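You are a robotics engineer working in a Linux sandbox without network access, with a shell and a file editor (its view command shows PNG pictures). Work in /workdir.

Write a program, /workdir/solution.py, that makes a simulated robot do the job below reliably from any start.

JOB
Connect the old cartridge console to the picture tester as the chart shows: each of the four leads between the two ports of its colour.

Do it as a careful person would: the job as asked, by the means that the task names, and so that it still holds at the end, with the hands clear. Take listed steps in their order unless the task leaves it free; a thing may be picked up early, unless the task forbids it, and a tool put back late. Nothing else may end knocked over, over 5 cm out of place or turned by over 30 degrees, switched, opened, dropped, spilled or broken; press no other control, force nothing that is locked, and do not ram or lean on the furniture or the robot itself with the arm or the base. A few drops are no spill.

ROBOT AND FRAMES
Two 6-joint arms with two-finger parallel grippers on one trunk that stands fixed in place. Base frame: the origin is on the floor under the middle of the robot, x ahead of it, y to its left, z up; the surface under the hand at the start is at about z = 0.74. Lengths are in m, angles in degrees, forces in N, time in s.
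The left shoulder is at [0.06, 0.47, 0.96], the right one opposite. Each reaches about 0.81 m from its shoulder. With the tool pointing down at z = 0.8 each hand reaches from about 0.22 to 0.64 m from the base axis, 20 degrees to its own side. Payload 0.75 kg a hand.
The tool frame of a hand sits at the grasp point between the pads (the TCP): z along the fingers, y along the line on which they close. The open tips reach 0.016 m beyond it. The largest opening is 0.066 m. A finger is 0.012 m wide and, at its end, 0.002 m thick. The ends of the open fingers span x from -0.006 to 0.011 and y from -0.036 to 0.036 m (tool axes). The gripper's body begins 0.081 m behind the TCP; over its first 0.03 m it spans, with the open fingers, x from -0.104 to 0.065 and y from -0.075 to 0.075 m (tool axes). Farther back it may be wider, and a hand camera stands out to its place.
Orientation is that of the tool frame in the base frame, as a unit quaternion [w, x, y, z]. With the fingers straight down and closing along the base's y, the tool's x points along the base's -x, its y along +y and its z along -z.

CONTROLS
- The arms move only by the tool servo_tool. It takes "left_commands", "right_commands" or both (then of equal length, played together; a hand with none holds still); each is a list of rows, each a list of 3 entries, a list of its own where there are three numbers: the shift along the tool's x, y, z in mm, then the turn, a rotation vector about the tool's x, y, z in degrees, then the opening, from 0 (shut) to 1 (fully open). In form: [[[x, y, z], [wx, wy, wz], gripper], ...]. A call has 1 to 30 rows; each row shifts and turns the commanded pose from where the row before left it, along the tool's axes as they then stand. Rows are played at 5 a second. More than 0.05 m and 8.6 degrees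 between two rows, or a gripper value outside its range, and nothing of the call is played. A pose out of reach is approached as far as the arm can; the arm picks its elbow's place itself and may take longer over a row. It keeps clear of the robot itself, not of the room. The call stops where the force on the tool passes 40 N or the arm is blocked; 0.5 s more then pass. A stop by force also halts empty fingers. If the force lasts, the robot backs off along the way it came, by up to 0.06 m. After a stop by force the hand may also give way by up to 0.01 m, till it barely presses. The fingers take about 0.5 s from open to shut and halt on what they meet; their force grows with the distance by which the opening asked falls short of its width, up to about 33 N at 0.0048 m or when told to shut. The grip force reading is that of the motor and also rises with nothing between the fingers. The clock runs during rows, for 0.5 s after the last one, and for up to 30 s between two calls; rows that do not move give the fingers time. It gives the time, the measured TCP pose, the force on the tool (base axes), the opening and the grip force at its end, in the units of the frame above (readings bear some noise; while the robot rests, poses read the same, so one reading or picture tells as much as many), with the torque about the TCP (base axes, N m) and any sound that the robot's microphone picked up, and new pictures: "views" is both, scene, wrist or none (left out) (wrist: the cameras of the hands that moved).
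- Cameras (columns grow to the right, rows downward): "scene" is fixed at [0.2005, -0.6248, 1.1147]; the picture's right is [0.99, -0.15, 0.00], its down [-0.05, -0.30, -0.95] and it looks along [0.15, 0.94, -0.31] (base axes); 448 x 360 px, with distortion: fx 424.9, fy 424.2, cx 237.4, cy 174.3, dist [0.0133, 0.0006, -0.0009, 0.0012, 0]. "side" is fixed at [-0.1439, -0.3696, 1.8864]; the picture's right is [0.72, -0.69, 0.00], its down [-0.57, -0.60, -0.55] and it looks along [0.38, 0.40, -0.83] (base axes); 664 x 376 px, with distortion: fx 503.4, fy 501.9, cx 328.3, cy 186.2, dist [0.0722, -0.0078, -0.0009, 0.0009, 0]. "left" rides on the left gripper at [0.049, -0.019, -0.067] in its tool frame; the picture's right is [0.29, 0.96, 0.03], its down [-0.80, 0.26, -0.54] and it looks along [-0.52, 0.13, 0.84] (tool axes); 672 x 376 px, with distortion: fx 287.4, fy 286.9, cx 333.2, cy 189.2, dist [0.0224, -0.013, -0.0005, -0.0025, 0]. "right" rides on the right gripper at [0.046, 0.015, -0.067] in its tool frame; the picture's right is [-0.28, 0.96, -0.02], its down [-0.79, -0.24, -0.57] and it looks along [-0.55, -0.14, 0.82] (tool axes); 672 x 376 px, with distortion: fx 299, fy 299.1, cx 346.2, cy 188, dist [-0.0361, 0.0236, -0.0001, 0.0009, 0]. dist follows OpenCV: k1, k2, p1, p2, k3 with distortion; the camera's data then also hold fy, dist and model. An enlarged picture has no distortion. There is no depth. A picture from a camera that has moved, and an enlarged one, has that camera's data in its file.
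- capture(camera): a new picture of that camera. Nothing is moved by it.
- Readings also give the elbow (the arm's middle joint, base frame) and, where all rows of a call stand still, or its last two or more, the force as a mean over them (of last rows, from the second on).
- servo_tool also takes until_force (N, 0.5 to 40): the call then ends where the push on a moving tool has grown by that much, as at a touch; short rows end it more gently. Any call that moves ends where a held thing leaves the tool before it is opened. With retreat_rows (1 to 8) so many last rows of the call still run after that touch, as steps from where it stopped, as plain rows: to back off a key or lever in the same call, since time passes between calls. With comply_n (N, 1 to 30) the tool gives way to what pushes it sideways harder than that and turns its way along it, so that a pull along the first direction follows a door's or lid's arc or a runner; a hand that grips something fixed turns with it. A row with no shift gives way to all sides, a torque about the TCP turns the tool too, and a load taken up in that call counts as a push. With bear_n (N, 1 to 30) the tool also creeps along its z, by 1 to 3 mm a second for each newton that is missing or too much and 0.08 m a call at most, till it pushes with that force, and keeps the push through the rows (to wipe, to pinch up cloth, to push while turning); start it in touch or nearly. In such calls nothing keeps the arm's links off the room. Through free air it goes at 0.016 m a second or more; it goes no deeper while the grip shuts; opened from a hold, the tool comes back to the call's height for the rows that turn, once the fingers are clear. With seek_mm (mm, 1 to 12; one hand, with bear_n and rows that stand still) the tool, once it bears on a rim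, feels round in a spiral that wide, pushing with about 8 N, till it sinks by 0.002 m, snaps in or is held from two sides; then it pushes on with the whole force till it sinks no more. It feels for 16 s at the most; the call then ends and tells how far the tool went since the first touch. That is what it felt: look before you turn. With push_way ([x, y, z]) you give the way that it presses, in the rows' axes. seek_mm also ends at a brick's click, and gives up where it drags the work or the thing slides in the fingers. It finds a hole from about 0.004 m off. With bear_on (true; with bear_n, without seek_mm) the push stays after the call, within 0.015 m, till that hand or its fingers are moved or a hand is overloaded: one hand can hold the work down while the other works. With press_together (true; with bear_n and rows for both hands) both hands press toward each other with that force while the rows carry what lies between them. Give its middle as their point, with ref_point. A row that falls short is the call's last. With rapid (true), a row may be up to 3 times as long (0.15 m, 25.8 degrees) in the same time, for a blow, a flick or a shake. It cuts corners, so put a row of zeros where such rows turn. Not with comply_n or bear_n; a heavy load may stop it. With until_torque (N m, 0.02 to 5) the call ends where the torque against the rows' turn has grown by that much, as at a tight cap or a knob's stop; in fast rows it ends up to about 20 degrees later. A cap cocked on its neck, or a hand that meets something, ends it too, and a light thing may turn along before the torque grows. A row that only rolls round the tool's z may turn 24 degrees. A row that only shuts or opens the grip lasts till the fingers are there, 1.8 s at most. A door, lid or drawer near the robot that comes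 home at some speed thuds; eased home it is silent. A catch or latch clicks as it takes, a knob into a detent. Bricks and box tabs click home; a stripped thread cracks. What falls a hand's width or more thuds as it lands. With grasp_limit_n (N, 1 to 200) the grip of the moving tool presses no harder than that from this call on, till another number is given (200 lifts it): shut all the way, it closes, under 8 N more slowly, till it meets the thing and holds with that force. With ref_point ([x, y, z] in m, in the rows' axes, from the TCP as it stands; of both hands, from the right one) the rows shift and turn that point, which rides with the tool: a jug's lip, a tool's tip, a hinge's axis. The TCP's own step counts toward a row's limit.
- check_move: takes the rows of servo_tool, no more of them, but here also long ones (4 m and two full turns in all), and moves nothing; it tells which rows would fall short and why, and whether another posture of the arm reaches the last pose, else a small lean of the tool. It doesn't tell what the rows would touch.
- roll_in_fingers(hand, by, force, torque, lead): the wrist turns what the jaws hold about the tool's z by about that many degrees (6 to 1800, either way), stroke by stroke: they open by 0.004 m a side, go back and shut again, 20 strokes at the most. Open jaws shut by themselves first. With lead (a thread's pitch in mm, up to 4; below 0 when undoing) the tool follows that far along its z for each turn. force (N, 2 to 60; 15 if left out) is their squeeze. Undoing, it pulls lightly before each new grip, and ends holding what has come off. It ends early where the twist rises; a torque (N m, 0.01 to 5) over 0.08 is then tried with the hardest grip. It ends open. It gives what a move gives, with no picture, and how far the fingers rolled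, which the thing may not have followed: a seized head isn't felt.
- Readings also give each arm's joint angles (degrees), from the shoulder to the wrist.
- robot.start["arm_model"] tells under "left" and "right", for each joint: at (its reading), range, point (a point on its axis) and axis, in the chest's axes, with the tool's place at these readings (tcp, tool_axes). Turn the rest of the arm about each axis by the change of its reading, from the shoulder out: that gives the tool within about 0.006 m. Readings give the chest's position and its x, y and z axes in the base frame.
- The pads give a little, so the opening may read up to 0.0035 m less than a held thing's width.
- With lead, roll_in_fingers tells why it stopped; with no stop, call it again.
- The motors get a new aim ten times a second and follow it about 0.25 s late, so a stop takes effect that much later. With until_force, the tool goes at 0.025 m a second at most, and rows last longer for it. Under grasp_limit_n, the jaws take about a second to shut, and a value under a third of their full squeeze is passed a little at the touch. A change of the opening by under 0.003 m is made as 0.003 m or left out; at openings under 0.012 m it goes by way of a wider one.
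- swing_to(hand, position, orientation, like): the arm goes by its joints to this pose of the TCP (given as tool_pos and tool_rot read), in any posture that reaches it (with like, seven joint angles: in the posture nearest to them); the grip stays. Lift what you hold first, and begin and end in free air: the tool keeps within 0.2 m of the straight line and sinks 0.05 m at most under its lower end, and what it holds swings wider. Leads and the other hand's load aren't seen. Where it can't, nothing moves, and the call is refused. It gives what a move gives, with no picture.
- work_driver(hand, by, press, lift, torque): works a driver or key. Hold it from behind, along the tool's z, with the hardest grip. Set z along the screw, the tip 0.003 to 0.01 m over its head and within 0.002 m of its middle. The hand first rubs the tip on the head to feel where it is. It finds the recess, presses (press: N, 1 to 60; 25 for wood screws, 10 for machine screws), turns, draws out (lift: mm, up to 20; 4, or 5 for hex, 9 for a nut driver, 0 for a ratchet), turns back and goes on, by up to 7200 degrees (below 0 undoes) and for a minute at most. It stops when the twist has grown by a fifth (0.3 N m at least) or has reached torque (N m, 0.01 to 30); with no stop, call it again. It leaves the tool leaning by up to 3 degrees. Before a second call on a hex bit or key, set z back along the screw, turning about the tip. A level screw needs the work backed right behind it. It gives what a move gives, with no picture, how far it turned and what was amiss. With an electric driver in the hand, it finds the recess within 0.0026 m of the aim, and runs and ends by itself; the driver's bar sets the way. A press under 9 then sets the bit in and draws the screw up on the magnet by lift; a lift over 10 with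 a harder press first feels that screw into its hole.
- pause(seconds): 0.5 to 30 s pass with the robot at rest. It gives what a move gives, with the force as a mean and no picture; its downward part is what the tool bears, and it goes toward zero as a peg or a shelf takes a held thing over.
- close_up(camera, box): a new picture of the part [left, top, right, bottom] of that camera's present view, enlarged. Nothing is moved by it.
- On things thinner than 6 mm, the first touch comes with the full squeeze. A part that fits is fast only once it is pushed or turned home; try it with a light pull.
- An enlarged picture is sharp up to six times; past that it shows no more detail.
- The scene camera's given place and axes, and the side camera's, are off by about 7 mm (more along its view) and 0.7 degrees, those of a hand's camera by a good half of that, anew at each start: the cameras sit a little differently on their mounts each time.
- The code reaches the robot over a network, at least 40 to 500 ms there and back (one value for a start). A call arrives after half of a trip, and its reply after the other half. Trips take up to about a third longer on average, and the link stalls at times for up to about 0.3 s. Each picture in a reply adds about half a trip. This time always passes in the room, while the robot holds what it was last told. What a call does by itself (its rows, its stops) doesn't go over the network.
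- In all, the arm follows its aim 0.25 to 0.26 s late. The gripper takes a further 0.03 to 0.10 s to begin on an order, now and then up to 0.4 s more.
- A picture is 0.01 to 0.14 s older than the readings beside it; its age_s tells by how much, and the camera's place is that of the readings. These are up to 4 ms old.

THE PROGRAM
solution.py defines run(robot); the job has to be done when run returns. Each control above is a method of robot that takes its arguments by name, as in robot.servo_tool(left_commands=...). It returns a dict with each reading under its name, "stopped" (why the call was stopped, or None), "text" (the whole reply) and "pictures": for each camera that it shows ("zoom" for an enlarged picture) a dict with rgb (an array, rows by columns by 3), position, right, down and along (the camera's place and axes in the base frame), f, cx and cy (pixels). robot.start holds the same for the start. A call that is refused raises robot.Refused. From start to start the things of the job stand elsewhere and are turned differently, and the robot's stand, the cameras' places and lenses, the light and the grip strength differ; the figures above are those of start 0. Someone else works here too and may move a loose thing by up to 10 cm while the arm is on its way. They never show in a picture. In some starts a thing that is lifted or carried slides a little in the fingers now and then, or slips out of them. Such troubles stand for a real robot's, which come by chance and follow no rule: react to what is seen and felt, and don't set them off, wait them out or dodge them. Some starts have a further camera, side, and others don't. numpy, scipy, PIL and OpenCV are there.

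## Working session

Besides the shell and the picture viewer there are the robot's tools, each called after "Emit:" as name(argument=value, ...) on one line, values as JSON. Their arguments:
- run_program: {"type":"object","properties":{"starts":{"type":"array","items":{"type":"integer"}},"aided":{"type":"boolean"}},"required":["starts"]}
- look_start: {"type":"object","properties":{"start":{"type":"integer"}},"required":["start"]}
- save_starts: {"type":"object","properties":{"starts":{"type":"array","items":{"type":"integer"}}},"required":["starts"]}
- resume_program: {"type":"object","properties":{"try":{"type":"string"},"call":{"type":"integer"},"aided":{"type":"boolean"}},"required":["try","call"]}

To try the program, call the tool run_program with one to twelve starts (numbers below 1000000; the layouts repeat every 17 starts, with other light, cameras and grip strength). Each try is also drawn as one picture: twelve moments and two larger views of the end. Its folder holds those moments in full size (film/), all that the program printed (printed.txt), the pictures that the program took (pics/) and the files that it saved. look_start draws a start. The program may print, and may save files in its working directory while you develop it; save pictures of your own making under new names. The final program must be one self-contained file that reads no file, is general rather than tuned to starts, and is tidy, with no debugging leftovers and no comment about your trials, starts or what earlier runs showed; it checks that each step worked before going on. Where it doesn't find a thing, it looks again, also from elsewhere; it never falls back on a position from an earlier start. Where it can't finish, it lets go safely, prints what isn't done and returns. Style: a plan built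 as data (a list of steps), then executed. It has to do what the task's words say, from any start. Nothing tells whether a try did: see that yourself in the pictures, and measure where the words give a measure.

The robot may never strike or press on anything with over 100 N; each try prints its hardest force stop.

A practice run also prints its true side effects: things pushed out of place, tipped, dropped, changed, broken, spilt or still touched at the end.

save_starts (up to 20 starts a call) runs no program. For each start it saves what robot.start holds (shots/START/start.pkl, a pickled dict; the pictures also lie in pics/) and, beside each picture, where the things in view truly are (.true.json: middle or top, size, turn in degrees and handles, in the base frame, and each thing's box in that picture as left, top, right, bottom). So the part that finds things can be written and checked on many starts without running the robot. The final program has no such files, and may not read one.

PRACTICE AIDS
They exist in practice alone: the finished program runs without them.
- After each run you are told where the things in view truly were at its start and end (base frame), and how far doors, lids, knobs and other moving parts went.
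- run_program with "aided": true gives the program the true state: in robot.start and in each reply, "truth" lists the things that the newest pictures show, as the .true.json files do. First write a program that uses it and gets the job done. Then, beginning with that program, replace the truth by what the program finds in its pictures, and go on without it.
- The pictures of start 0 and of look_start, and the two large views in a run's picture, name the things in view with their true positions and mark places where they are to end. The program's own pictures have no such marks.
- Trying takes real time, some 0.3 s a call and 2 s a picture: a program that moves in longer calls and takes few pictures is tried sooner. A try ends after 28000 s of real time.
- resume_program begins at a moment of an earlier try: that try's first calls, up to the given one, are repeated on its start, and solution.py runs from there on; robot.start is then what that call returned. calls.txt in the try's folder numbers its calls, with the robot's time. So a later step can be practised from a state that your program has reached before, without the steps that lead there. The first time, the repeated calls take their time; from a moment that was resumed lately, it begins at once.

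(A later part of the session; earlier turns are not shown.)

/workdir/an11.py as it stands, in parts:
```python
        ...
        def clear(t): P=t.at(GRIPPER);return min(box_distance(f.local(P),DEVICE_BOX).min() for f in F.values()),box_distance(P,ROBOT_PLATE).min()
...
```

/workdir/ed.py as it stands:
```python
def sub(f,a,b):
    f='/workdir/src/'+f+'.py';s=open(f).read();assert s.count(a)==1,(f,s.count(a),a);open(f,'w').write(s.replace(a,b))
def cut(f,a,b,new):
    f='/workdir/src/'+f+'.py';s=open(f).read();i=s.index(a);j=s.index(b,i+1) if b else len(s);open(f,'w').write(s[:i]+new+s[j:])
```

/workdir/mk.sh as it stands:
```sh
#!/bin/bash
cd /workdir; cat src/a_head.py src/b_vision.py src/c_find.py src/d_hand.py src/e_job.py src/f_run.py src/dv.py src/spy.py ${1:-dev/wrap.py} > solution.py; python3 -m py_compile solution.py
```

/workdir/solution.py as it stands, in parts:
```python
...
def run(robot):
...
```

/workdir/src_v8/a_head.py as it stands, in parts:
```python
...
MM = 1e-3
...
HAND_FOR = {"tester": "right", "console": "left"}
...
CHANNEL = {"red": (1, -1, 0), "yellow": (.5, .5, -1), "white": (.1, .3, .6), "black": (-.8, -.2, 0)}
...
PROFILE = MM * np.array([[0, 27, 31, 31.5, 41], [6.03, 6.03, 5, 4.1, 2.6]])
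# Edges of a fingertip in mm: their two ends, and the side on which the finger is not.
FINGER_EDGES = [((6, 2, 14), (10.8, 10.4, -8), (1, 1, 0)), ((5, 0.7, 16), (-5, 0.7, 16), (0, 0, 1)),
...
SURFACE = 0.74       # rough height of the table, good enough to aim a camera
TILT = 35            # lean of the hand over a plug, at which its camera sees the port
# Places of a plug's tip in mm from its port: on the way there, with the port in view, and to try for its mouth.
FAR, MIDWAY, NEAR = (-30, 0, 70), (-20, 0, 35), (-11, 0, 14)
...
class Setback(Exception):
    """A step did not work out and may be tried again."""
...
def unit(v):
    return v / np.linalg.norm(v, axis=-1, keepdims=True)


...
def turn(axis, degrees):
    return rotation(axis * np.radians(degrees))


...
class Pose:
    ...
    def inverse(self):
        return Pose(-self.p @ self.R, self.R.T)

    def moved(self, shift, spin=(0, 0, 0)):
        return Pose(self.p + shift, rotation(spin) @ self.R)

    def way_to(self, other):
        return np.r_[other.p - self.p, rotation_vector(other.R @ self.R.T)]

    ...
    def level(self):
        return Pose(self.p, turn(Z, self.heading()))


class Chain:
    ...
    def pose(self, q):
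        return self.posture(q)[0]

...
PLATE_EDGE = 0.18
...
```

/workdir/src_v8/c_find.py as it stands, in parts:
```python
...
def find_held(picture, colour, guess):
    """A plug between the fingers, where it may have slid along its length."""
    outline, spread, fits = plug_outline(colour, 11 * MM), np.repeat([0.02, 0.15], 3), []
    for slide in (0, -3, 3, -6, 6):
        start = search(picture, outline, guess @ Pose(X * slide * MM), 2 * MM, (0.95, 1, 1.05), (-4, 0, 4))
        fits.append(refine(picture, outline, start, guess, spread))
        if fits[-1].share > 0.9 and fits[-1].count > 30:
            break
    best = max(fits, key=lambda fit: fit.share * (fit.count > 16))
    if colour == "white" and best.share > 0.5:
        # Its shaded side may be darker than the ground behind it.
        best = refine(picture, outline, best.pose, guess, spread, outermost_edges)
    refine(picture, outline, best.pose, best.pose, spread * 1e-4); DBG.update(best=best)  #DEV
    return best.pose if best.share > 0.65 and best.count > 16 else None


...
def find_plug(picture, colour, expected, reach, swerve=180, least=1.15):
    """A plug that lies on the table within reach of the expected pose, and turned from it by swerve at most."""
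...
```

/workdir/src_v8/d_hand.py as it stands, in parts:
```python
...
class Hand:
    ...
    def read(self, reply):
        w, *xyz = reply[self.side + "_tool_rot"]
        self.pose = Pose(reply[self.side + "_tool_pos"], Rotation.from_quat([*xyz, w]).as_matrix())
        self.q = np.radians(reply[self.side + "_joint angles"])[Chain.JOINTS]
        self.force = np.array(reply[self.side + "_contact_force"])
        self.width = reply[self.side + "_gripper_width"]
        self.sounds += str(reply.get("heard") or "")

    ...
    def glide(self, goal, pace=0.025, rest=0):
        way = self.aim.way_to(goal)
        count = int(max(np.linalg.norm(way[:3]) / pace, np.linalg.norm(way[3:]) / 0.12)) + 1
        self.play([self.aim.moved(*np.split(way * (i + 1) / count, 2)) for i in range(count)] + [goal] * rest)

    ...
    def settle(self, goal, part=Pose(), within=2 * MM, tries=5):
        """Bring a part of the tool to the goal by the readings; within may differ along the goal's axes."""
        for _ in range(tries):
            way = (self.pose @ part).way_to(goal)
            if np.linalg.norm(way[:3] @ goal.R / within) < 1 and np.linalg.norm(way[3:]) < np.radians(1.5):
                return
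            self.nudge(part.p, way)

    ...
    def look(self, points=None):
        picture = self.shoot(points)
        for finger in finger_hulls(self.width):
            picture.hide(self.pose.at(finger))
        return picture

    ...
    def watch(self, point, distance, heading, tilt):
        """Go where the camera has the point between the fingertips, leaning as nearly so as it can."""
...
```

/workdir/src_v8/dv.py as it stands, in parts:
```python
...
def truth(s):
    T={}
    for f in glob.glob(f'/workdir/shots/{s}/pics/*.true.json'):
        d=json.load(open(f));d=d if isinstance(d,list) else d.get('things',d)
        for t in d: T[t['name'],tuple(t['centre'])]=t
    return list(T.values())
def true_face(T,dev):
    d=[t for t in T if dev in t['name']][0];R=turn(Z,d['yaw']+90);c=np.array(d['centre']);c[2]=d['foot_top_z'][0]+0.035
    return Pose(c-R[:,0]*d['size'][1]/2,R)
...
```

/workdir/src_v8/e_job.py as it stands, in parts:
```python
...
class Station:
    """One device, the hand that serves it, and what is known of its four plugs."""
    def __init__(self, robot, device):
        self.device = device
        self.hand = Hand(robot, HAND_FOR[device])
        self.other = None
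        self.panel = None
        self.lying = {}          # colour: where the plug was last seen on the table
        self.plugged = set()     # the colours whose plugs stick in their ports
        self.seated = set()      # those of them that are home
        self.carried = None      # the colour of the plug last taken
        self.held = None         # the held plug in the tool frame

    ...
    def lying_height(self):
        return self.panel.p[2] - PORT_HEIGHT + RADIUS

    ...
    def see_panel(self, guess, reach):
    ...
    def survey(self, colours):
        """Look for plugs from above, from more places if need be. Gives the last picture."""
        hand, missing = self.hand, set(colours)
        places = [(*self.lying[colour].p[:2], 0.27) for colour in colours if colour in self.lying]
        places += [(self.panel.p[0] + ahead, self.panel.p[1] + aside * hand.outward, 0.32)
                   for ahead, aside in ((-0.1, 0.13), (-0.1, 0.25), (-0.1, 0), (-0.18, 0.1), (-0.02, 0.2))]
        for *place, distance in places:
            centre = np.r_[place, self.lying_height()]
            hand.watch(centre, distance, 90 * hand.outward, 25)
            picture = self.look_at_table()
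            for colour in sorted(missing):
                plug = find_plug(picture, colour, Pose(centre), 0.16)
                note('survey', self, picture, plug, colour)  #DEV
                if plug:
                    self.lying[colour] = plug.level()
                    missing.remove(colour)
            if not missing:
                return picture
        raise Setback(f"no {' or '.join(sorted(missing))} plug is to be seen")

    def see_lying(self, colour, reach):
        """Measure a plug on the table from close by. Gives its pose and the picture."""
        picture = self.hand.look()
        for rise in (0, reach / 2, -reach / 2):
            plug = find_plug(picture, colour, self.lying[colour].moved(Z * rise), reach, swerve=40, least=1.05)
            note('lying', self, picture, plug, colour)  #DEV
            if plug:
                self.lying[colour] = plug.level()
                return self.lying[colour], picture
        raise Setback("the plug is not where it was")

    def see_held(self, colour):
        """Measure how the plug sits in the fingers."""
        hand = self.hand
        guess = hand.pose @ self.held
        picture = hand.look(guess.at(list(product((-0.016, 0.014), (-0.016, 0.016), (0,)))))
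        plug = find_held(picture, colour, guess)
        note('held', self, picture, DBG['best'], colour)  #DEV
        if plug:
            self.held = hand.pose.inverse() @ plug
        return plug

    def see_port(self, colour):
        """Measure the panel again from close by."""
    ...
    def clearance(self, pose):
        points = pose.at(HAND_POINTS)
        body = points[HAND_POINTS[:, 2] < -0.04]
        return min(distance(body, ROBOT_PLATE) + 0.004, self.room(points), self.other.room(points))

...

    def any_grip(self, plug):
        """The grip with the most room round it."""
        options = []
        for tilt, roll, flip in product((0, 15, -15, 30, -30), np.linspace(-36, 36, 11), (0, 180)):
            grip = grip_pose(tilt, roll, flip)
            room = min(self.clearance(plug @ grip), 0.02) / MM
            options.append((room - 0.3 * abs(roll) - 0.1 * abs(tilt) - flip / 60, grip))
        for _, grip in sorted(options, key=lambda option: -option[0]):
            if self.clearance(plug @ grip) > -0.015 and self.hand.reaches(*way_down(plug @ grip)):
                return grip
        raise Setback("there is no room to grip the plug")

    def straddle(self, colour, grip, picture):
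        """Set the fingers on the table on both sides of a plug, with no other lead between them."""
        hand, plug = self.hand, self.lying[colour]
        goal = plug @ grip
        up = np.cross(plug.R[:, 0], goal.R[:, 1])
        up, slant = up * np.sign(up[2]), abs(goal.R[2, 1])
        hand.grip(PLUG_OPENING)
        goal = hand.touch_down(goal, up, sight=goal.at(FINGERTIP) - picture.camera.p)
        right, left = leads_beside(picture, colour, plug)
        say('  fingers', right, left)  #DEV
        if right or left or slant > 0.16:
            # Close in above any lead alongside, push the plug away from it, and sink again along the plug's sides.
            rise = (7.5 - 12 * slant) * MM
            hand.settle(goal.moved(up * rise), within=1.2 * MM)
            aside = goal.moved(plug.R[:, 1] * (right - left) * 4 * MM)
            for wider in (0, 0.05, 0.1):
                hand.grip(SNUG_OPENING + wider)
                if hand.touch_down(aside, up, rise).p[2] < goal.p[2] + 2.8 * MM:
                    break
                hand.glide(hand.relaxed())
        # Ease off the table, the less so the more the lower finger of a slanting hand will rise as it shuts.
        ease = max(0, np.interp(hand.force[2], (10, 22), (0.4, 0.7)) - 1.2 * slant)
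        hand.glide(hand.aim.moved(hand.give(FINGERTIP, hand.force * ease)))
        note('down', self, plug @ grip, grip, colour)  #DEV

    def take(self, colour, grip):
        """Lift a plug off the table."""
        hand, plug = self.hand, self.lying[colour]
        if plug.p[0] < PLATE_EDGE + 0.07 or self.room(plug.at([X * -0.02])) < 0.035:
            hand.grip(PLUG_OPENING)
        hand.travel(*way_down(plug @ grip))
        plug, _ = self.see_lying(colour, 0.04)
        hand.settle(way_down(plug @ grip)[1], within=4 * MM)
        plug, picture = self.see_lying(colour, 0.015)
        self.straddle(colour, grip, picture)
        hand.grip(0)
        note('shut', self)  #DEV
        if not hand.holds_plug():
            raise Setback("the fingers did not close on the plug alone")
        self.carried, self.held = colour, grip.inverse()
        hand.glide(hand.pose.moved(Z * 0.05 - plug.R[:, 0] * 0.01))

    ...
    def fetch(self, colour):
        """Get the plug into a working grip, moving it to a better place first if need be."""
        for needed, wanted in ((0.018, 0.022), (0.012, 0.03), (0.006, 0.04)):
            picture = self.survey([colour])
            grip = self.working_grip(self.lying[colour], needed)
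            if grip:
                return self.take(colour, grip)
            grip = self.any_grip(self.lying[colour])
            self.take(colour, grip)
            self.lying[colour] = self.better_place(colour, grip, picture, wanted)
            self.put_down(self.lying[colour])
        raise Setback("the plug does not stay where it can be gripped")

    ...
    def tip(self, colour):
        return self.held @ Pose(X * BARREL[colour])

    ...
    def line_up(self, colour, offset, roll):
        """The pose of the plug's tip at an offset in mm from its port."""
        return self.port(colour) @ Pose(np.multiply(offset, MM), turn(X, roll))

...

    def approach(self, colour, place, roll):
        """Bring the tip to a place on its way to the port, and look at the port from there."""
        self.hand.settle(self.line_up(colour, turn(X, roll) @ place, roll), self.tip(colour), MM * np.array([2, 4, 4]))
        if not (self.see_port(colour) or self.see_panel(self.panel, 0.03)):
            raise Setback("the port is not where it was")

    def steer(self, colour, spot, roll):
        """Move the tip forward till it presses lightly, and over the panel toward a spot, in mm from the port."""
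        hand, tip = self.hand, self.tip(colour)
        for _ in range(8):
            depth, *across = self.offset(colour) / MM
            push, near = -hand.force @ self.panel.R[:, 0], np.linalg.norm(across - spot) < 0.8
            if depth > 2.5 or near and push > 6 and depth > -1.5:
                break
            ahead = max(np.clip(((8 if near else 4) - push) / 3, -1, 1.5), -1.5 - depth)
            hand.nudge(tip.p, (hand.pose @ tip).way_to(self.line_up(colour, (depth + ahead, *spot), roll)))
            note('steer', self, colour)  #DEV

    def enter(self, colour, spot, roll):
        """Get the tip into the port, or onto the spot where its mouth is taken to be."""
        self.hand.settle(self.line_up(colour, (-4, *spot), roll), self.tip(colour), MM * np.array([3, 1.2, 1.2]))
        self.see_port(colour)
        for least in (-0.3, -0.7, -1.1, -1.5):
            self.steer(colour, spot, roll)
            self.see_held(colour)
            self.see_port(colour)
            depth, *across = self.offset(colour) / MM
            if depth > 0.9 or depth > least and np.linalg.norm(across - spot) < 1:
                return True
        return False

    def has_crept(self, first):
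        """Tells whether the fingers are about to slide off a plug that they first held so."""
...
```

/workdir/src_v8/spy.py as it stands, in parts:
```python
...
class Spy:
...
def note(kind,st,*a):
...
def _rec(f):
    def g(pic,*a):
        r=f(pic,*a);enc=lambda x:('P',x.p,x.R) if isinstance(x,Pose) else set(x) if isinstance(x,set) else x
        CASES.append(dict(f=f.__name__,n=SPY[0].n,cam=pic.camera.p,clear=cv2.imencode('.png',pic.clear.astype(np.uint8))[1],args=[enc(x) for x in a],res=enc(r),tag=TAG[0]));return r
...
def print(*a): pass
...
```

```bash
cd /workdir && cat > /tmp/e1.py <<'E'
from ed import *
sub('src/a_head.py','''# Edges of a fingertip in mm''','''# How much nearer to the camera a held plug looks for its colour, as bright things look wider.
GLARE = {"red": 0, "yellow": -0.1 * MM, "white": 1.1 * MM, "black": -0.5 * MM}
# Edges of a fingertip in mm''')
sub('src/a_head.py','''TILT = 35            # lean of the hand over a plug, at which its camera sees the port
''','''# Where plugs are looked for: so far ahead of their device's panel, and so far outward from it.
SURVEY = [(-0.1, 0.13), (-0.1, 0.25), (-0.2, 0.22), (-0.1, 0), (-0.18, 0.1), (-0.02, 0.2), (-0.18, -0.04),
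          (-0.1, -0.13), (0.07, 0.22), (-0.14, 0.35)]
TILT = 35            # lean of the hand over a plug, at which its camera sees the port
''')
sub('src/c_find.py','''    return best.pose if best.share > 0.65 and best.count > 16 else None
''','''    plug = best.pose.moved(unit(best.pose.p - picture.camera.p) * GLARE[colour])
    return plug if best.share > 0.65 and best.count > 16 else None
''')
f='src/e_job.py'
sub(f,'''        self.carried = None ''','''        self.misses = {colour: [] for colour in CHANNEL}      # the grips that have failed on a plug as it lies
        self.carried = None ''')
sub(f,'''        places += [(self.panel.p[0] + ahead, self.panel.p[1] + aside * hand.outward, 0.32)
                   for ahead, aside in ((-0.1, 0.13), (-0.1, 0.25), (-0.1, 0), (-0.18, 0.1), (-0.02, 0.2))]
''','''        places += [(max(self.panel.p[0] + ahead, PLATE_EDGE + 0.06), self.panel.p[1] + aside * hand.outward, 0.32)
                   for ahead, aside in SURVEY]
''')
cut(f,'    def see_lying(','    def see_held(','''    def see_lying(self, colour, reach):
        """Measure a plug on the table from close by, peering round the fingers if need be.
        Gives its pose and the picture."""
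        hand = self.hand
        spots = [hand.aim.moved((Z + side * hand.aim.R[:, 1]) * reach / 2) for side in (1, -1)]
        room = min(self.clearance(hand.aim), 0.012)
        for spot in [None] + [spot for spot in spots if self.clearance(spot) > room]:
            if spot:
                hand.glide(spot)
            picture = hand.look()
            for rise in (0, reach / 2, -reach / 2):
                plug = find_plug(picture, colour, self.lying[colour].moved(Z * rise), reach, swerve=40, least=1.05)
                note('lying', self, picture, plug, colour)  #DEV
                if plug:
                    self.lying[colour] = plug.level()
                    return self.lying[colour], picture
        raise Setback("the plug is not where it was")

''')
sub(f,'''    def any_grip(self, plug):
        """The grip with the most room round it."""
''','''    def any_grip(self, plug, misses):
        """The grip with the most room round it, and unlike those that have failed."""
''')
sub(f,'''            options.append((room - 0.3 * abs(roll) - 0.1 * abs(tilt) - flip / 60, grip))
''','''            failures = sum(np.linalg.norm(grip.way_to(miss)[3:]) < 0.2 for miss in misses)
            options.append((room - 0.3 * abs(roll) - 0.1 * abs(tilt) - flip / 60 - 6 * failures, grip))
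''')
sub(f,'''        hand, plug = self.hand, self.lying[colour]
        if plug.p[0] < PLATE_EDGE + 0.07''','''        hand, plug = self.hand, self.lying[colour]
        self.misses[colour].append(grip)
        if plug.p[0] < PLATE_EDGE + 0.07''')
sub(f,'''        self.carried, self.held = colour, grip.inverse()
        hand.glide(hand.pose.moved(Z * 0.05''','''        self.misses[colour].clear()
        self.carried, self.held = colour, grip.inverse()
        hand.glide(hand.pose.moved(Z * 0.05''')
sub(f,'''            if grip:
                return self.take(colour, grip)
            grip = self.any_grip(self.lying[colour])
''','''            if grip and len(self.misses[colour]) < 2:
                return self.take(colour, grip)
            grip = self.any_grip(self.lying[colour], self.misses[colour])
''')
cut(f,'    def approach(','    def steer(','''    def approach(self, colour, place, roll):
        """Bring the tip to a place on its way to the port, and look at the port from there or from higher up."""
        for rise in (0, 20):
            goal = self.line_up(colour, turn(X, roll) @ (place + Z * rise), roll)
            self.hand.settle(goal, self.tip(colour), MM * np.array([2, 4, 4]))
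            if self.see_port(colour) or self.see_panel(self.panel, 0.03):
                return
        raise Setback("the port is not where it was")

''')
sub(f,'''            if depth > 0.9 or depth > least and np.linalg.norm(across - spot) < 1:
                return True
''','''            if depth > 0.9 or depth > least and np.linalg.norm(across - spot) < 1:
                return True
            if self.held.R[2, 0] < np.sin(np.radians(TILT / 2)):
                raise Setback("the plug has turned in the fingers")
''')
E
PYTHONPATH=/workdir python /tmp/e1.py && diff -r src_v8 src | grep -c '^[<>]' && ./mk.sh && cat > /tmp/c1.py <<'E'
import pickle,sys,os
os.chdir('/tmp')
exec(''.join(open('/workdir/src/'+f+'.py').read() for f in 'a_head b_vision c_find d_hand e_job dv'.split()))
class R: pass
bad=0
for s in range(17):
    r=R(); r.start=pickle.load(open(f'/workdir/shots/{s}/start.pkl','rb'))
    S=[Station(r,d) for d in HAND_FOR]; S[0].other,S[1].other=S[1],S[0]
    for st in S: st.panel=true_face(truth(s),st.device)
    for st in S:
        h=st.hand; out=[]
        h.travel=lambda pose: out.append('%3.0f'%(st.clearance(pose)*1000))
        for a,b in SURVEY:
            try: h.watch(np.r_[max(st.panel.p[0]+a,PLATE_EDGE+.06),st.panel.p[1]+b*h.outward,st.lying_height()],.32,90*h.outward,25)
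            except Setback: out.append('XXX')
        print(s,st.device[0],*out)
E
python /tmp/c1.py
```

```text
Traceback (most recent call last):
  File "/tmp/e1.py", line 2, in <module>
    sub('src/a_head.py','''# Edges of a fingertip in mm''','''# How much nearer to the camera a held plug looks for its colour, as bright things look wider.
    ~~~^^^^^^^^^^^^^^^^^^^^^^^^^^^^^^^^^^^^^^^^^^^^^^^^^^^^^^^^^^^^^^^^^^^^^^^^^^^^^^^^^^^^^^^^^^^^^^^^^^^^^^^^^^^^^^^^^^^^^^^^^^^^^^^^^^^^^^^^^^^^^^^^^^^^^
  File "/workdir/ed.py", line 2, in sub
    f='/workdir/src/'+f+'.py';s=open(f).read();assert s.count(a)==1,(f,s.count(a),a);open(f,'w').write(s.replace(a,b))
                                ~~~~^^^
FileNotFoundError: [Errno 2] No such file or directory: '/workdir/src/src/a_head.py.py'
python3.13: can't open file '/tmp/c1.py': [Errno 2] No such file or directory
```

```bash
cd /workdir && cat ed.py; sed -i -E "s#'src/([a-z_]+)\.py'#'\1'#g; s/GLARE/RANGE_BIAS/g; s/# How much nearer to the camera a held plug looks for its colour, as bright things look wider./# How much too near to the camera a held plug of each colour looks./" /tmp/e1.py && PYTHONPATH=/workdir python /tmp/e1.py && diff -r src_v8 src | grep -c '^[<>]' && ./mk.sh; cat > /tmp/c1.py <<'E'
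import pickle,sys,os
os.chdir('/tmp')
exec(''.join(open('/workdir/src/'+f+'.py').read() for f in 'a_head b_vision c_find d_hand e_job dv'.split()))
class R: pass
bad=0
for s in range(17):
    r=R(); r.start=pickle.load(open(f'/workdir/shots/{s}/start.pkl','rb'))
    S=[Station(r,d) for d in HAND_FOR]; S[0].other,S[1].other=S[1],S[0]
    for st in S: st.panel=true_face(truth(s),st.device)
    for st in S:
        h=st.hand; out=[]
        h.travel=lambda pose: out.append('%3.0f'%(st.clearance(pose)*1000))
        for a,b in SURVEY:
            try: h.watch(np.r_[max(st.panel.p[0]+a,PLATE_EDGE+.06),st.panel.p[1]+b*h.outward,st.lying_height()],.32,90*h.outward,25)
            except Setback: out.append('XXX')
        print(s,st.device[0],*out)
E
python /tmp/c1.py
```

```text
def sub(f,a,b):
    f='/workdir/src/'+f+'.py';s=open(f).read();assert s.count(a)==1,(f,s.count(a),a);open(f,'w').write(s.replace(a,b))
def cut(f,a,b,new):
    f='/workdir/src/'+f+'.py';s=open(f).read();i=s.index(a);j=s.index(b,i+1) if b else len(s);open(f,'w').write(s[:i]+new+s[j:])
62
0 t 184 184 175 176 175 156 175 174  75 176
0 c 176 176 170 176 170 138 170 176  47 170
1 t 180 214 176 183 181 141 176 165  59 196
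1 c 195 212 174 200 179 142 179 184  57 195
2 t 161 172 171 183 172  93 172 194   8 180
2 c 203 203 168 177 171 176 167 172 106 185
3 t 178 178 173 178 173 156 173 178  79 173
3 c 181 181 175 176 175 150 175 179  65 175
4 t 190 209 172 180 176 156 171 163  81 191
4 c 195 206 171 193 174 133 174 172  51 188
5 t 176 200 171 176 172 127 172 179  43 182
5 c 177 177 167 177 167 163 167 169  80 168
6 t 196 214 180 190 183 162 179 173 114 197
6 c 194 194 176 194 176 137 176 194  48 181
7 t 186 200 173 182 174 143 174 182  64 183
7 c 189 206 172 192 175 121 175 176  38 189
8 t 167 195 167 176 171 114 166 169  23 184
8 c 200 200 166 192 169 160 169 188  81 182
9 t 169 173 167 173 167 113 167 168  24 167
9 c 185 185 168 185 168 134 168 172  54 172
10 t 169 188 165 177 165 118 165 168  28 172
10 c 192 192 160 192 162 145 162 171  61 174
11 t 197 210 176 165 179 172 179 153 110 192
11 c 199 200 166 165 169 151 169 163  73 182
12 t 180 215 181 182 184 134 181 158  60 197
12 c 191 198 180 198 180 121 180 191  32 185
13 t 172 188 183 184 183 116 183 183  25 183
13 c 190 190 180 183 180 187 180 182 118 181
14 t 177 177 160 169 160 147 160 179  63 164
14 c 191 194 164 194 166 128 166 172  38 176
15 t 177 196 165 172 167 137 165 163  63 178
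15 c 179 179 164 179 164 171 164 179  90 167
16 t 182 194 171 182 171 134 171 179  47 178
16 c 172 172 162 172 162 134 162 165  44 163
```

```bash
cd /workdir && sed -i 's/(0.07, 0.22), (-0.14, 0.35)/(0, 0.3), (-0.14, 0.35)/' src/a_head.py && python /tmp/c1.py | awk '{print $11}' | sort -n | head -3; ./mk.sh
```

```text
90
118
120
```

Emit:
run_program(starts=[60013,80,4019,2008,123456,54,57,3013])

```text
start 60013: the program ran to its end; ended at 119 s after 70 calls; force stops 0; side effects: none; picture: runs/061_start60013/film.png
truly, at the start (base frame, m): red lead middle [0.238, -0.036, 0.745]; red plug middle [0.256, 0.247, 0.748], turned -4.0 degrees; red plug middle [0.221, -0.318, 0.748], turned -4.0 degrees; black lead middle [0.288, -0.028, 0.745]; black plug middle [0.299, 0.255, 0.748], turned -2.0 degrees; black plug middle [0.278, -0.312, 0.748], turned -2.0 degrees; yellow lead middle [0.333, -0.107, 0.745]; yellow plug middle [0.312, 0.175, 0.748], turned 5.0 degrees; yellow plug middle [0.358, -0.389, 0.748], turned 4.0 degrees; white lead middle [0.371, -0.007, 0.745]; white plug middle [0.387, 0.272, 0.748], turned -6.0 degrees; white plug middle [0.33, -0.28, 0.748], turned -25.0 degrees; old cartridge console middle [0.458, 0.051, 0.787], turned -92.0 degrees; picture tester middle [0.445, -0.195, 0.783], turned -83.0 degrees; wiring chart middle [0.642, -0.02, 0.884], turned -93.0 degrees; light switch rocker middle [0.722, -0.496, 1.195], turned to 7.0 degrees (shut -7.0, open 7.0)
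truly, at the end (base frame, m): red lead middle [0.238, -0.036, 0.745]; red plug middle [0.256, 0.247, 0.748], turned -4.0 degrees; red plug middle [0.221, -0.318, 0.748], turned -4.0 degrees; black lead middle [0.288, -0.028, 0.745]; black plug middle [0.299, 0.255, 0.748], turned -2.0 degrees; black plug middle [0.278, -0.312, 0.748], turned -2.0 degrees; yellow lead middle [0.333, -0.107, 0.745]; yellow plug middle [0.312, 0.175, 0.748], turned 5.0 degrees; yellow plug middle [0.358, -0.389, 0.748], turned 4.0 degrees; white lead middle [0.371, -0.007, 0.745]; white plug middle [0.387, 0.272, 0.748], turned -6.0 degrees; white plug middle [0.33, -0.28, 0.748], turned -25.0 degrees; picture tester middle [0.449, -0.195, 0.783], turned -84.0 degrees; old cartridge console middle [0.458, 0.051, 0.787], turned -92.0 degrees
truly, parts that move: light switch rocker turns from -7 (shut) to 7 (open) degrees: 7 at the start, 7 to 7 on the way, 7 at the end

start 80: the program ran to its end; ended at 77 s after 40 calls; force stops 0; side effects: none; picture: runs/061_start80/film.png
truly, at the start (base frame, m): red lead middle [0.266, 0.068, 0.748]; red plug middle [0.247, 0.351, 0.751], turned 4.0 degrees; red plug middle [0.285, -0.214, 0.751], turned 4.0 degrees; black lead middle [0.299, 0.102, 0.748]; black plug middle [0.284, 0.385, 0.751], turned 3.0 degrees; black plug middle [0.315, -0.182, 0.751], turned 3.0 degrees; yellow lead middle [0.382, -0.013, 0.748]; yellow plug middle [0.343, 0.267, 0.751], turned 8.0 degrees; yellow plug middle [0.422, -0.293, 0.751], turned 8.0 degrees; white lead middle [0.428, 0.07, 0.748]; white plug middle [0.415, 0.353, 0.751], turned 0.0 degrees; white plug middle [0.442, -0.213, 0.751], turned 3.0 degrees;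 old cartridge console middle [0.485, 0.204, 0.79], turned -81.0 degrees; picture tester middle [0.506, -0.038, 0.786], turned -86.0 degrees; wiring chart middle [0.691, 0.082, 0.889], turned -87.0 degrees
truly, at the end (base frame, m): red lead middle [0.266, 0.068, 0.748]; red plug middle [0.247, 0.351, 0.751], turned 4.0 degrees; red plug middle [0.285, -0.214, 0.751], turned 4.0 degrees; black lead middle [0.299, 0.102, 0.748]; black plug middle [0.284, 0.385, 0.751], turned 3.0 degrees; black plug middle [0.315, -0.182, 0.751], turned 3.0 degrees; yellow lead middle [0.382, -0.013, 0.748]; yellow plug middle [0.343, 0.267, 0.751], turned 8.0 degrees; yellow plug middle [0.422, -0.293, 0.751], turned 8.0 degrees; white lead middle [0.428, 0.07, 0.748]; white plug middle [0.415, 0.353, 0.751], turned 0.0 degrees; white plug middle [0.442, -0.213, 0.751], turned 3.0 degrees; old cartridge console middle [0.485, 0.204, 0.79], turned -81.0 degrees; wiring chart middle [0.691, 0.082, 0.889], turned -87.0 degrees; picture tester middle [0.506, -0.038, 0.786], turned -86.0 degrees

start 4019: the program ran to its end; ended at 72 s after 42 calls; force stops 0; side effects: none; picture: runs/061_start4019/film.png
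truly, at the start (base frame, m): red lead middle [0.271, 0.061, 0.74]; red plug middle [0.259, 0.344, 0.743], turned 2.0 degrees; red plug middle [0.283, -0.221, 0.743], turned 2.0 degrees; black lead middle [0.37, -0.059, 0.74]; black plug middle [0.317, 0.218, 0.743], turned 11.0 degrees; black plug middle [0.422, -0.336, 0.743], turned 7.0 degrees; yellow lead middle [0.411, 0.068, 0.743]; yellow plug middle [0.444, 0.345, 0.743], turned 173.0 degrees; yellow plug middle [0.362, -0.207, 0.743], turned -6.0 degrees; white lead middle [0.401, 0.005, 0.74]; white plug middle [0.368, 0.285, 0.743], turned 8.0 degrees; white plug middle [0.444, -0.274, 0.743], turned 8.0 degrees; old cartridge console middle [0.51, 0.162, 0.783], turned -87.0 degrees; picture tester middle [0.498, -0.113, 0.778], turned -87.0 degrees; wiring chart middle [0.706, 0.009, 0.868], turned -87.0 degrees
truly, at the end (base frame, m): red lead middle [0.271, 0.061, 0.74]; red plug middle [0.259, 0.344, 0.743], turned 2.0 degrees; red plug middle [0.283, -0.221, 0.743], turned 2.0 degrees; black lead middle [0.37, -0.059, 0.74]; black plug middle [0.317, 0.218, 0.743], turned 11.0 degrees; black plug middle [0.422, -0.336, 0.743], turned 7.0 degrees; yellow lead middle [0.411, 0.068, 0.743]; yellow plug middle [0.444, 0.345, 0.743], turned 173.0 degrees; yellow plug middle [0.362, -0.207, 0.743], turned -6.0 degrees; white lead middle [0.401, 0.005, 0.74]; white plug middle [0.368, 0.285, 0.743], turned 8.0 degrees; white plug middle [0.444, -0.274, 0.743], turned 8.0 degrees; picture tester middle [0.498, -0.113, 0.778], turned -87.0 degrees; video board leaflet middle [0.585, -0.227, 0.519], turned 2.0 degrees; wiring chart middle [0.706, 0.009, 0.868], turned -87.0 degrees; old cartridge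 console middle [0.51, 0.162, 0.783], turned -87.0 degrees

start 2008: the program ran to its end; ended at 66 s after 36 calls; force stops 0; side effects: none; picture: runs/061_start2008/film.png
truly, at the start (base frame, m): red lead middle [0.332, -0.021, 0.741]; red plug middle [0.387, 0.256, 0.744], turned -11.0 degrees; red plug middle [0.277, -0.299, 0.744], turned -11.0 degrees; black lead middle [0.357, -0.147, 0.742]; black plug middle [0.358, 0.135, 0.745], turned -7.0 degrees; black plug middle [0.352, -0.428, 0.744], turned -1.0 degrees; yellow lead middle [0.354, -0.148, 0.741]; yellow plug middle [0.41, 0.13, 0.744], turned -11.0 degrees; yellow plug middle [0.3, -0.425, 0.744], turned -11.0 degrees; white lead middle [0.388, -0.083, 0.743]; white plug middle [0.438, 0.196, 0.744], turned -12.0 degrees; white plug middle [0.324, -0.357, 0.744], turned 170.0 degrees; picture tester middle [0.498, -0.245, 0.78], turned -111.0 degrees; old cartridge console middle [0.523, 0.002, 0.784], turned -108.0 degrees
truly, at the end (base frame, m): red lead middle [0.332, -0.021, 0.741]; red plug middle [0.387, 0.256, 0.744], turned -11.0 degrees; red plug middle [0.277, -0.299, 0.744], turned -11.0 degrees; black lead middle [0.357, -0.147, 0.742]; black plug middle [0.358, 0.135, 0.745], turned -7.0 degrees; black plug middle [0.352, -0.428, 0.744], turned -1.0 degrees; yellow lead middle [0.354, -0.148, 0.741]; yellow plug middle [0.41, 0.13, 0.744], turned -11.0 degrees; yellow plug middle [0.3, -0.425, 0.744], turned -11.0 degrees; white lead middle [0.388, -0.083, 0.743]; white plug middle [0.438, 0.196, 0.744], turned -12.0 degrees; white plug middle [0.324, -0.357, 0.744], turned 170.0 degrees; old cartridge console middle [0.523, 0.002, 0.784],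 turned -108.0 degrees; picture tester middle [0.498, -0.245, 0.78], turned -111.0 degrees; wiring chart middle [0.713, -0.116, 0.868], turned -95.0 degrees

start 123456: the program ran to its end; ended at 68 s after 36 calls; force stops 0; side effects: none; picture: runs/061_start123456/film.png
truly, at the start (base frame, m): red lead middle [0.332, -0.021, 0.741]; red plug middle [0.387, 0.256, 0.744], turned -11.0 degrees; red plug middle [0.277, -0.299, 0.744], turned -11.0 degrees; black lead middle [0.357, -0.147, 0.742]; black plug middle [0.358, 0.135, 0.745], turned -7.0 degrees; black plug middle [0.352, -0.428, 0.744], turned -1.0 degrees; yellow lead middle [0.354, -0.148, 0.741]; yellow plug middle [0.41, 0.13, 0.744], turned -11.0 degrees; yellow plug middle [0.3, -0.425, 0.744], turned -11.0 degrees; white lead middle [0.388, -0.083, 0.743]; white plug middle [0.438, 0.196, 0.744], turned -12.0 degrees; white plug middle [0.324, -0.357, 0.744], turned 170.0 degrees; picture tester middle [0.498, -0.245, 0.78], turned -111.0 degrees; old cartridge console middle [0.523, 0.002, 0.784], turned -108.0 degrees; wiring chart middle [0.713, -0.116, 0.868], turned -95.0 degrees; light switch rocker middle [0.755, -0.567, 1.192], turned to 7.0 degrees (shut -7.0, open 7.0)
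truly, at the end (base frame, m): red lead middle [0.332, -0.021, 0.741]; red plug middle [0.387, 0.256, 0.744], turned -11.0 degrees; red plug middle [0.277, -0.299, 0.744], turned -11.0 degrees; black lead middle [0.357, -0.147, 0.742]; black plug middle [0.358, 0.135, 0.745], turned -7.0 degrees; black plug middle [0.352, -0.428, 0.744], turned -1.0 degrees; yellow lead middle [0.354, -0.148, 0.741]; yellow plug middle [0.41, 0.13, 0.744], turned -11.0 degrees; yellow plug middle [0.3, -0.425, 0.744], turned -11.0 degrees; white lead middle [0.388, -0.083, 0.743]; white plug middle [0.438, 0.196, 0.744], turned -12.0 degrees; white plug middle [0.324, -0.357, 0.744], turned 170.0 degrees; old cartridge console middle [0.523, 0.002, 0.784], turned -108.0 degrees; picture tester middle [0.498, -0.245, 0.78], turned -111.0 degrees; wiring chart middle [0.713, -0.116, 0.868], turned -95.0 degrees
truly, parts that move: light switch rocker turns from -7 (shut) to 7 (open) degrees: 7 at the start, 7 to 7 on the way, 7 at the end

start 54: the program ran to its end; ended at 128 s after 70 calls; force stops 0; side effects: none; picture: runs/061_start54/film.png
truly, at the start (base frame, m): red lead middle [0.238, -0.036, 0.745]; red plug middle [0.256, 0.247, 0.748], turned -4.0 degrees; red plug middle [0.221, -0.318, 0.748], turned -4.0 degrees; black lead middle [0.288, -0.028, 0.745]; black plug middle [0.299, 0.255, 0.748], turned -2.0 degrees; black plug middle [0.278, -0.312, 0.748], turned -2.0 degrees; yellow lead middle [0.333, -0.107, 0.745]; yellow plug middle [0.312, 0.175, 0.748], turned 5.0 degrees; yellow plug middle [0.358, -0.389, 0.748], turned 4.0 degrees; white lead middle [0.371, -0.007, 0.745]; white plug middle [0.387, 0.272, 0.748], turned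 -6.0 degrees; white plug middle [0.331, -0.281, 0.748], turned -26.0 degrees; picture tester middle [0.445, -0.195, 0.783], turned -83.0 degrees; old cartridge console middle [0.458, 0.051, 0.787], turned -92.0 degrees; wiring chart middle [0.642, -0.02, 0.884], turned -93.0 degrees
truly, at the end (base frame, m): red lead middle [0.238, -0.036, 0.745]; red plug middle [0.256, 0.247, 0.748], turned -4.0 degrees; red plug middle [0.221, -0.318, 0.748], turned -4.0 degrees; black lead middle [0.288, -0.028, 0.745]; black plug middle [0.299, 0.255, 0.748], turned -2.0 degrees; black plug middle [0.278, -0.312, 0.748], turned -2.0 degrees; yellow lead middle [0.333, -0.107, 0.745]; yellow plug middle [0.312, 0.175, 0.748], turned 5.0 degrees; yellow plug middle [0.358, -0.389, 0.748], turned 4.0 degrees; white lead middle [0.371, -0.007, 0.745]; white plug middle [0.387, 0.272, 0.748], turned -6.0 degrees; white plug middle [0.331, -0.281, 0.748], turned -25.0 degrees; picture tester middle [0.45, -0.195, 0.783], turned -84.0 degrees; video board leaflet middle [0.504, -0.285, 0.518], turned -3.0 degrees; old cartridge console middle [0.458, 0.051, 0.787], turned -92.0 degrees

start 57: the program ran to its end; ended at 68 s after 38 calls; force stops 0; side effects: none; picture: runs/061_start57/film.png
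truly, at the start (base frame, m): red lead middle [0.294, 0.101, 0.749]; red plug middle [0.267, 0.383, 0.752], turned 5.0 degrees; red plug middle [0.32, -0.181, 0.752], turned 5.0 degrees; black lead middle [0.333, 0.031, 0.749]; black plug middle [0.316, 0.314, 0.752], turned 3.0 degrees; black plug middle [0.351, -0.252, 0.752], turned 3.0 degrees; yellow lead middle [0.381, 0.124, 0.749]; yellow plug middle [0.356, 0.406, 0.752], turned 5.0 degrees; yellow plug middle [0.406, -0.158, 0.752], turned 5.0 degrees; white lead middle [0.415, 0.121, 0.749]; white plug middle [0.389, 0.403, 0.752], turned 5.0 degrees; white plug middle [0.44, -0.162, 0.752], turned 5.0 degrees; picture tester middle [0.536, -0.012, 0.787], turned -84.0 degrees; old cartridge console middle [0.492, 0.295, 0.791], turned -85.0 degrees; wiring chart middle [0.72, 0.134, 0.883], turned -86.0 degrees
truly, at the end (base frame, m): red lead middle [0.294, 0.101, 0.749]; red plug middle [0.267, 0.383, 0.752], turned 5.0 degrees; red plug middle [0.32, -0.181, 0.752], turned 5.0 degrees; black lead middle [0.333, 0.031, 0.749]; black plug middle [0.316, 0.314, 0.752], turned 3.0 degrees; black plug middle [0.351, -0.252, 0.752], turned 3.0 degrees; yellow lead middle [0.381, 0.124, 0.749]; yellow plug middle [0.356, 0.406, 0.752], turned 5.0 degrees; yellow plug middle [0.406, -0.158, 0.752], turned 5.0 degrees; white lead middle [0.415, 0.121, 0.749]; white plug middle [0.389, 0.403, 0.752], turned 5.0 degrees; white plug middle [0.44, -0.162, 0.752], turned 5.0 degrees; old cartridge console middle [0.492, 0.295, 0.791], turned -85.0 degrees; picture tester middle [0.536, -0.012, 0.787], turned -84.0 degrees; wiring chart middle [0.72, 0.134, 0.883], turned -86.0 degrees

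start 3013: the program ran to its end; ended at 67 s after 38 calls; force stops 0; side effects: none; picture: runs/061_start3013/film.png
truly, at the start (base frame, m): red lead middle [0.297, 0.018, 0.739]; red plug middle [0.279, 0.301, 0.743], turned 3.0 degrees; red plug middle [0.314, -0.265, 0.743], turned 3.0 degrees; black lead middle [0.357, 0.083, 0.741]; black plug middle [0.349, 0.361, 0.743], turned 1.0 degrees; black plug middle [0.351, -0.195, 0.743], turned -1.0 degrees; yellow lead middle [0.352, -0.044, 0.74]; yellow plug middle [0.358, 0.237, 0.743], turned 2.0 degrees; yellow plug middle [0.339, -0.325, 0.743], turned 0.0 degrees; white lead middle [0.444, -0.012, 0.739]; white plug middle [0.411, 0.27, 0.743], turned 7.0 degrees; white plug middle [0.476, -0.294, 0.743], turned 7.0 degrees; picture tester middle [0.523, -0.086, 0.779], turned -77.0 degrees; old cartridge console middle [0.523, 0.175, 0.784], turned -89.0 degrees; wiring chart middle [0.711, 0.049, 0.88], turned -86.0 degrees
truly, at the end (base frame, m): red lead middle [0.297, 0.018, 0.739]; red plug middle [0.279, 0.301, 0.743], turned 3.0 degrees; red plug middle [0.314, -0.265, 0.743], turned 3.0 degrees; black lead middle [0.357, 0.083, 0.741]; black plug middle [0.349, 0.361, 0.743], turned 1.0 degrees; black plug middle [0.351, -0.195, 0.743], turned -1.0 degrees; yellow lead middle [0.352, -0.044, 0.74]; yellow plug middle [0.358, 0.237, 0.743], turned 2.0 degrees; yellow plug middle [0.339, -0.325, 0.743], turned 0.0 degrees; white lead middle [0.444, -0.012, 0.739]; white plug middle [0.411, 0.27, 0.743], turned 7.0 degrees; white plug middle [0.476, -0.294, 0.743], turned 7.0 degrees; picture tester middle [0.523, -0.086, 0.779], turned -77.0 degrees; video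 board leaflet middle [0.601, -0.19, 0.514], turned 4.0 degrees; wiring chart middle [0.711, 0.049, 0.88], turned -86.0 degrees; old cartridge console middle [0.523, 0.175, 0.784], turned -89.0 degrees
```

```bash
cd /workdir && tail -22 runs/061_start57/out.txt | cut -c1-200; grep -c CRASH runs/061_*/out.txt
```

```text
    try: _run(robot)
         ~~~~^^^^^^^
  File "solution.py", line 1338, in run
    execute(robot, wiring_plan(stations))
    ~~~~~~~^^^^^^^^^^^^^^^^^^^^^^^^^^^^^^
  File "solution.py", line 1302, in execute
    action(station, colour) if colour else action(station)
    ~~~~~~^^^^^^^^^^^^^^^^^
  File "solution.py", line 1233, in connect
    self.fetch(colour)
    ~~~~~~~~~~^^^^^^^^
  File "solution.py", line 1043, in fetch
    return self.take(colour, grip)
           ~~~~~~~~~^^^^^^^^^^^^^^
  File "solution.py", line 983, in take
    plug, _ = self.see_lying(colour, 0.04)
              ~~~~~~~~~~~~~~^^^^^^^^^^^^^^
  File "solution.py", line 890, in see_lying
    plug = find_plug(picture, colour, self.lying[colour].moved(Z * rise), reach, swerve=40, least=1.05)
TypeError: _rec.<locals>.g() got an unexpected keyword argument 'swerve'

END cpu 33
runs/061_start123456/out.txt:1
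runs/061_start2008/out.txt:1
runs/061_start3013/out.txt:1
runs/061_start4019/out.txt:1
runs/061_start54/out.txt:1
runs/061_start57/out.txt:1
runs/061_start60013/out.txt:1
runs/061_start80/out.txt:1
```

```bash
cd /workdir && PYTHONPATH=/workdir python - <<'E'
from ed import *
sub('spy','''    def g(pic,*a):
        r=f(pic,*a);''','''    def g(pic,*a,**k):
        r=f(pic,*a,**k);a=(*a,*k.values());''')
E
./mk.sh && cd /tmp && python - <<'E'
exec(open('/workdir/solution.py').read())
D=pickle.load(open('/workdir/runs/061_start57/log.pkl','rb'))
class End(BaseException): pass
class Replay:
    start=D['start']; Refused=KeyError; i=0
    def __getattr__(s,name):
        def call(**k):
            if s.i>=len(D['log']): builtins.print('next call',name); raise End
            l=D['log'][s.i]; s.i+=1; assert l['name']==name; return l['res']
        return call
try: run(Replay())
except End: pass
E
tail -4 /tmp/out.txt
```

```text
next call servo_tool
== console black t=59
  #35 survey black [323 336 751] 98 [(59, 0.97), (31, 0.76)]
  #38 lying black [319 331 749] 98 [(60, 0.96)]
END cpu 30
```

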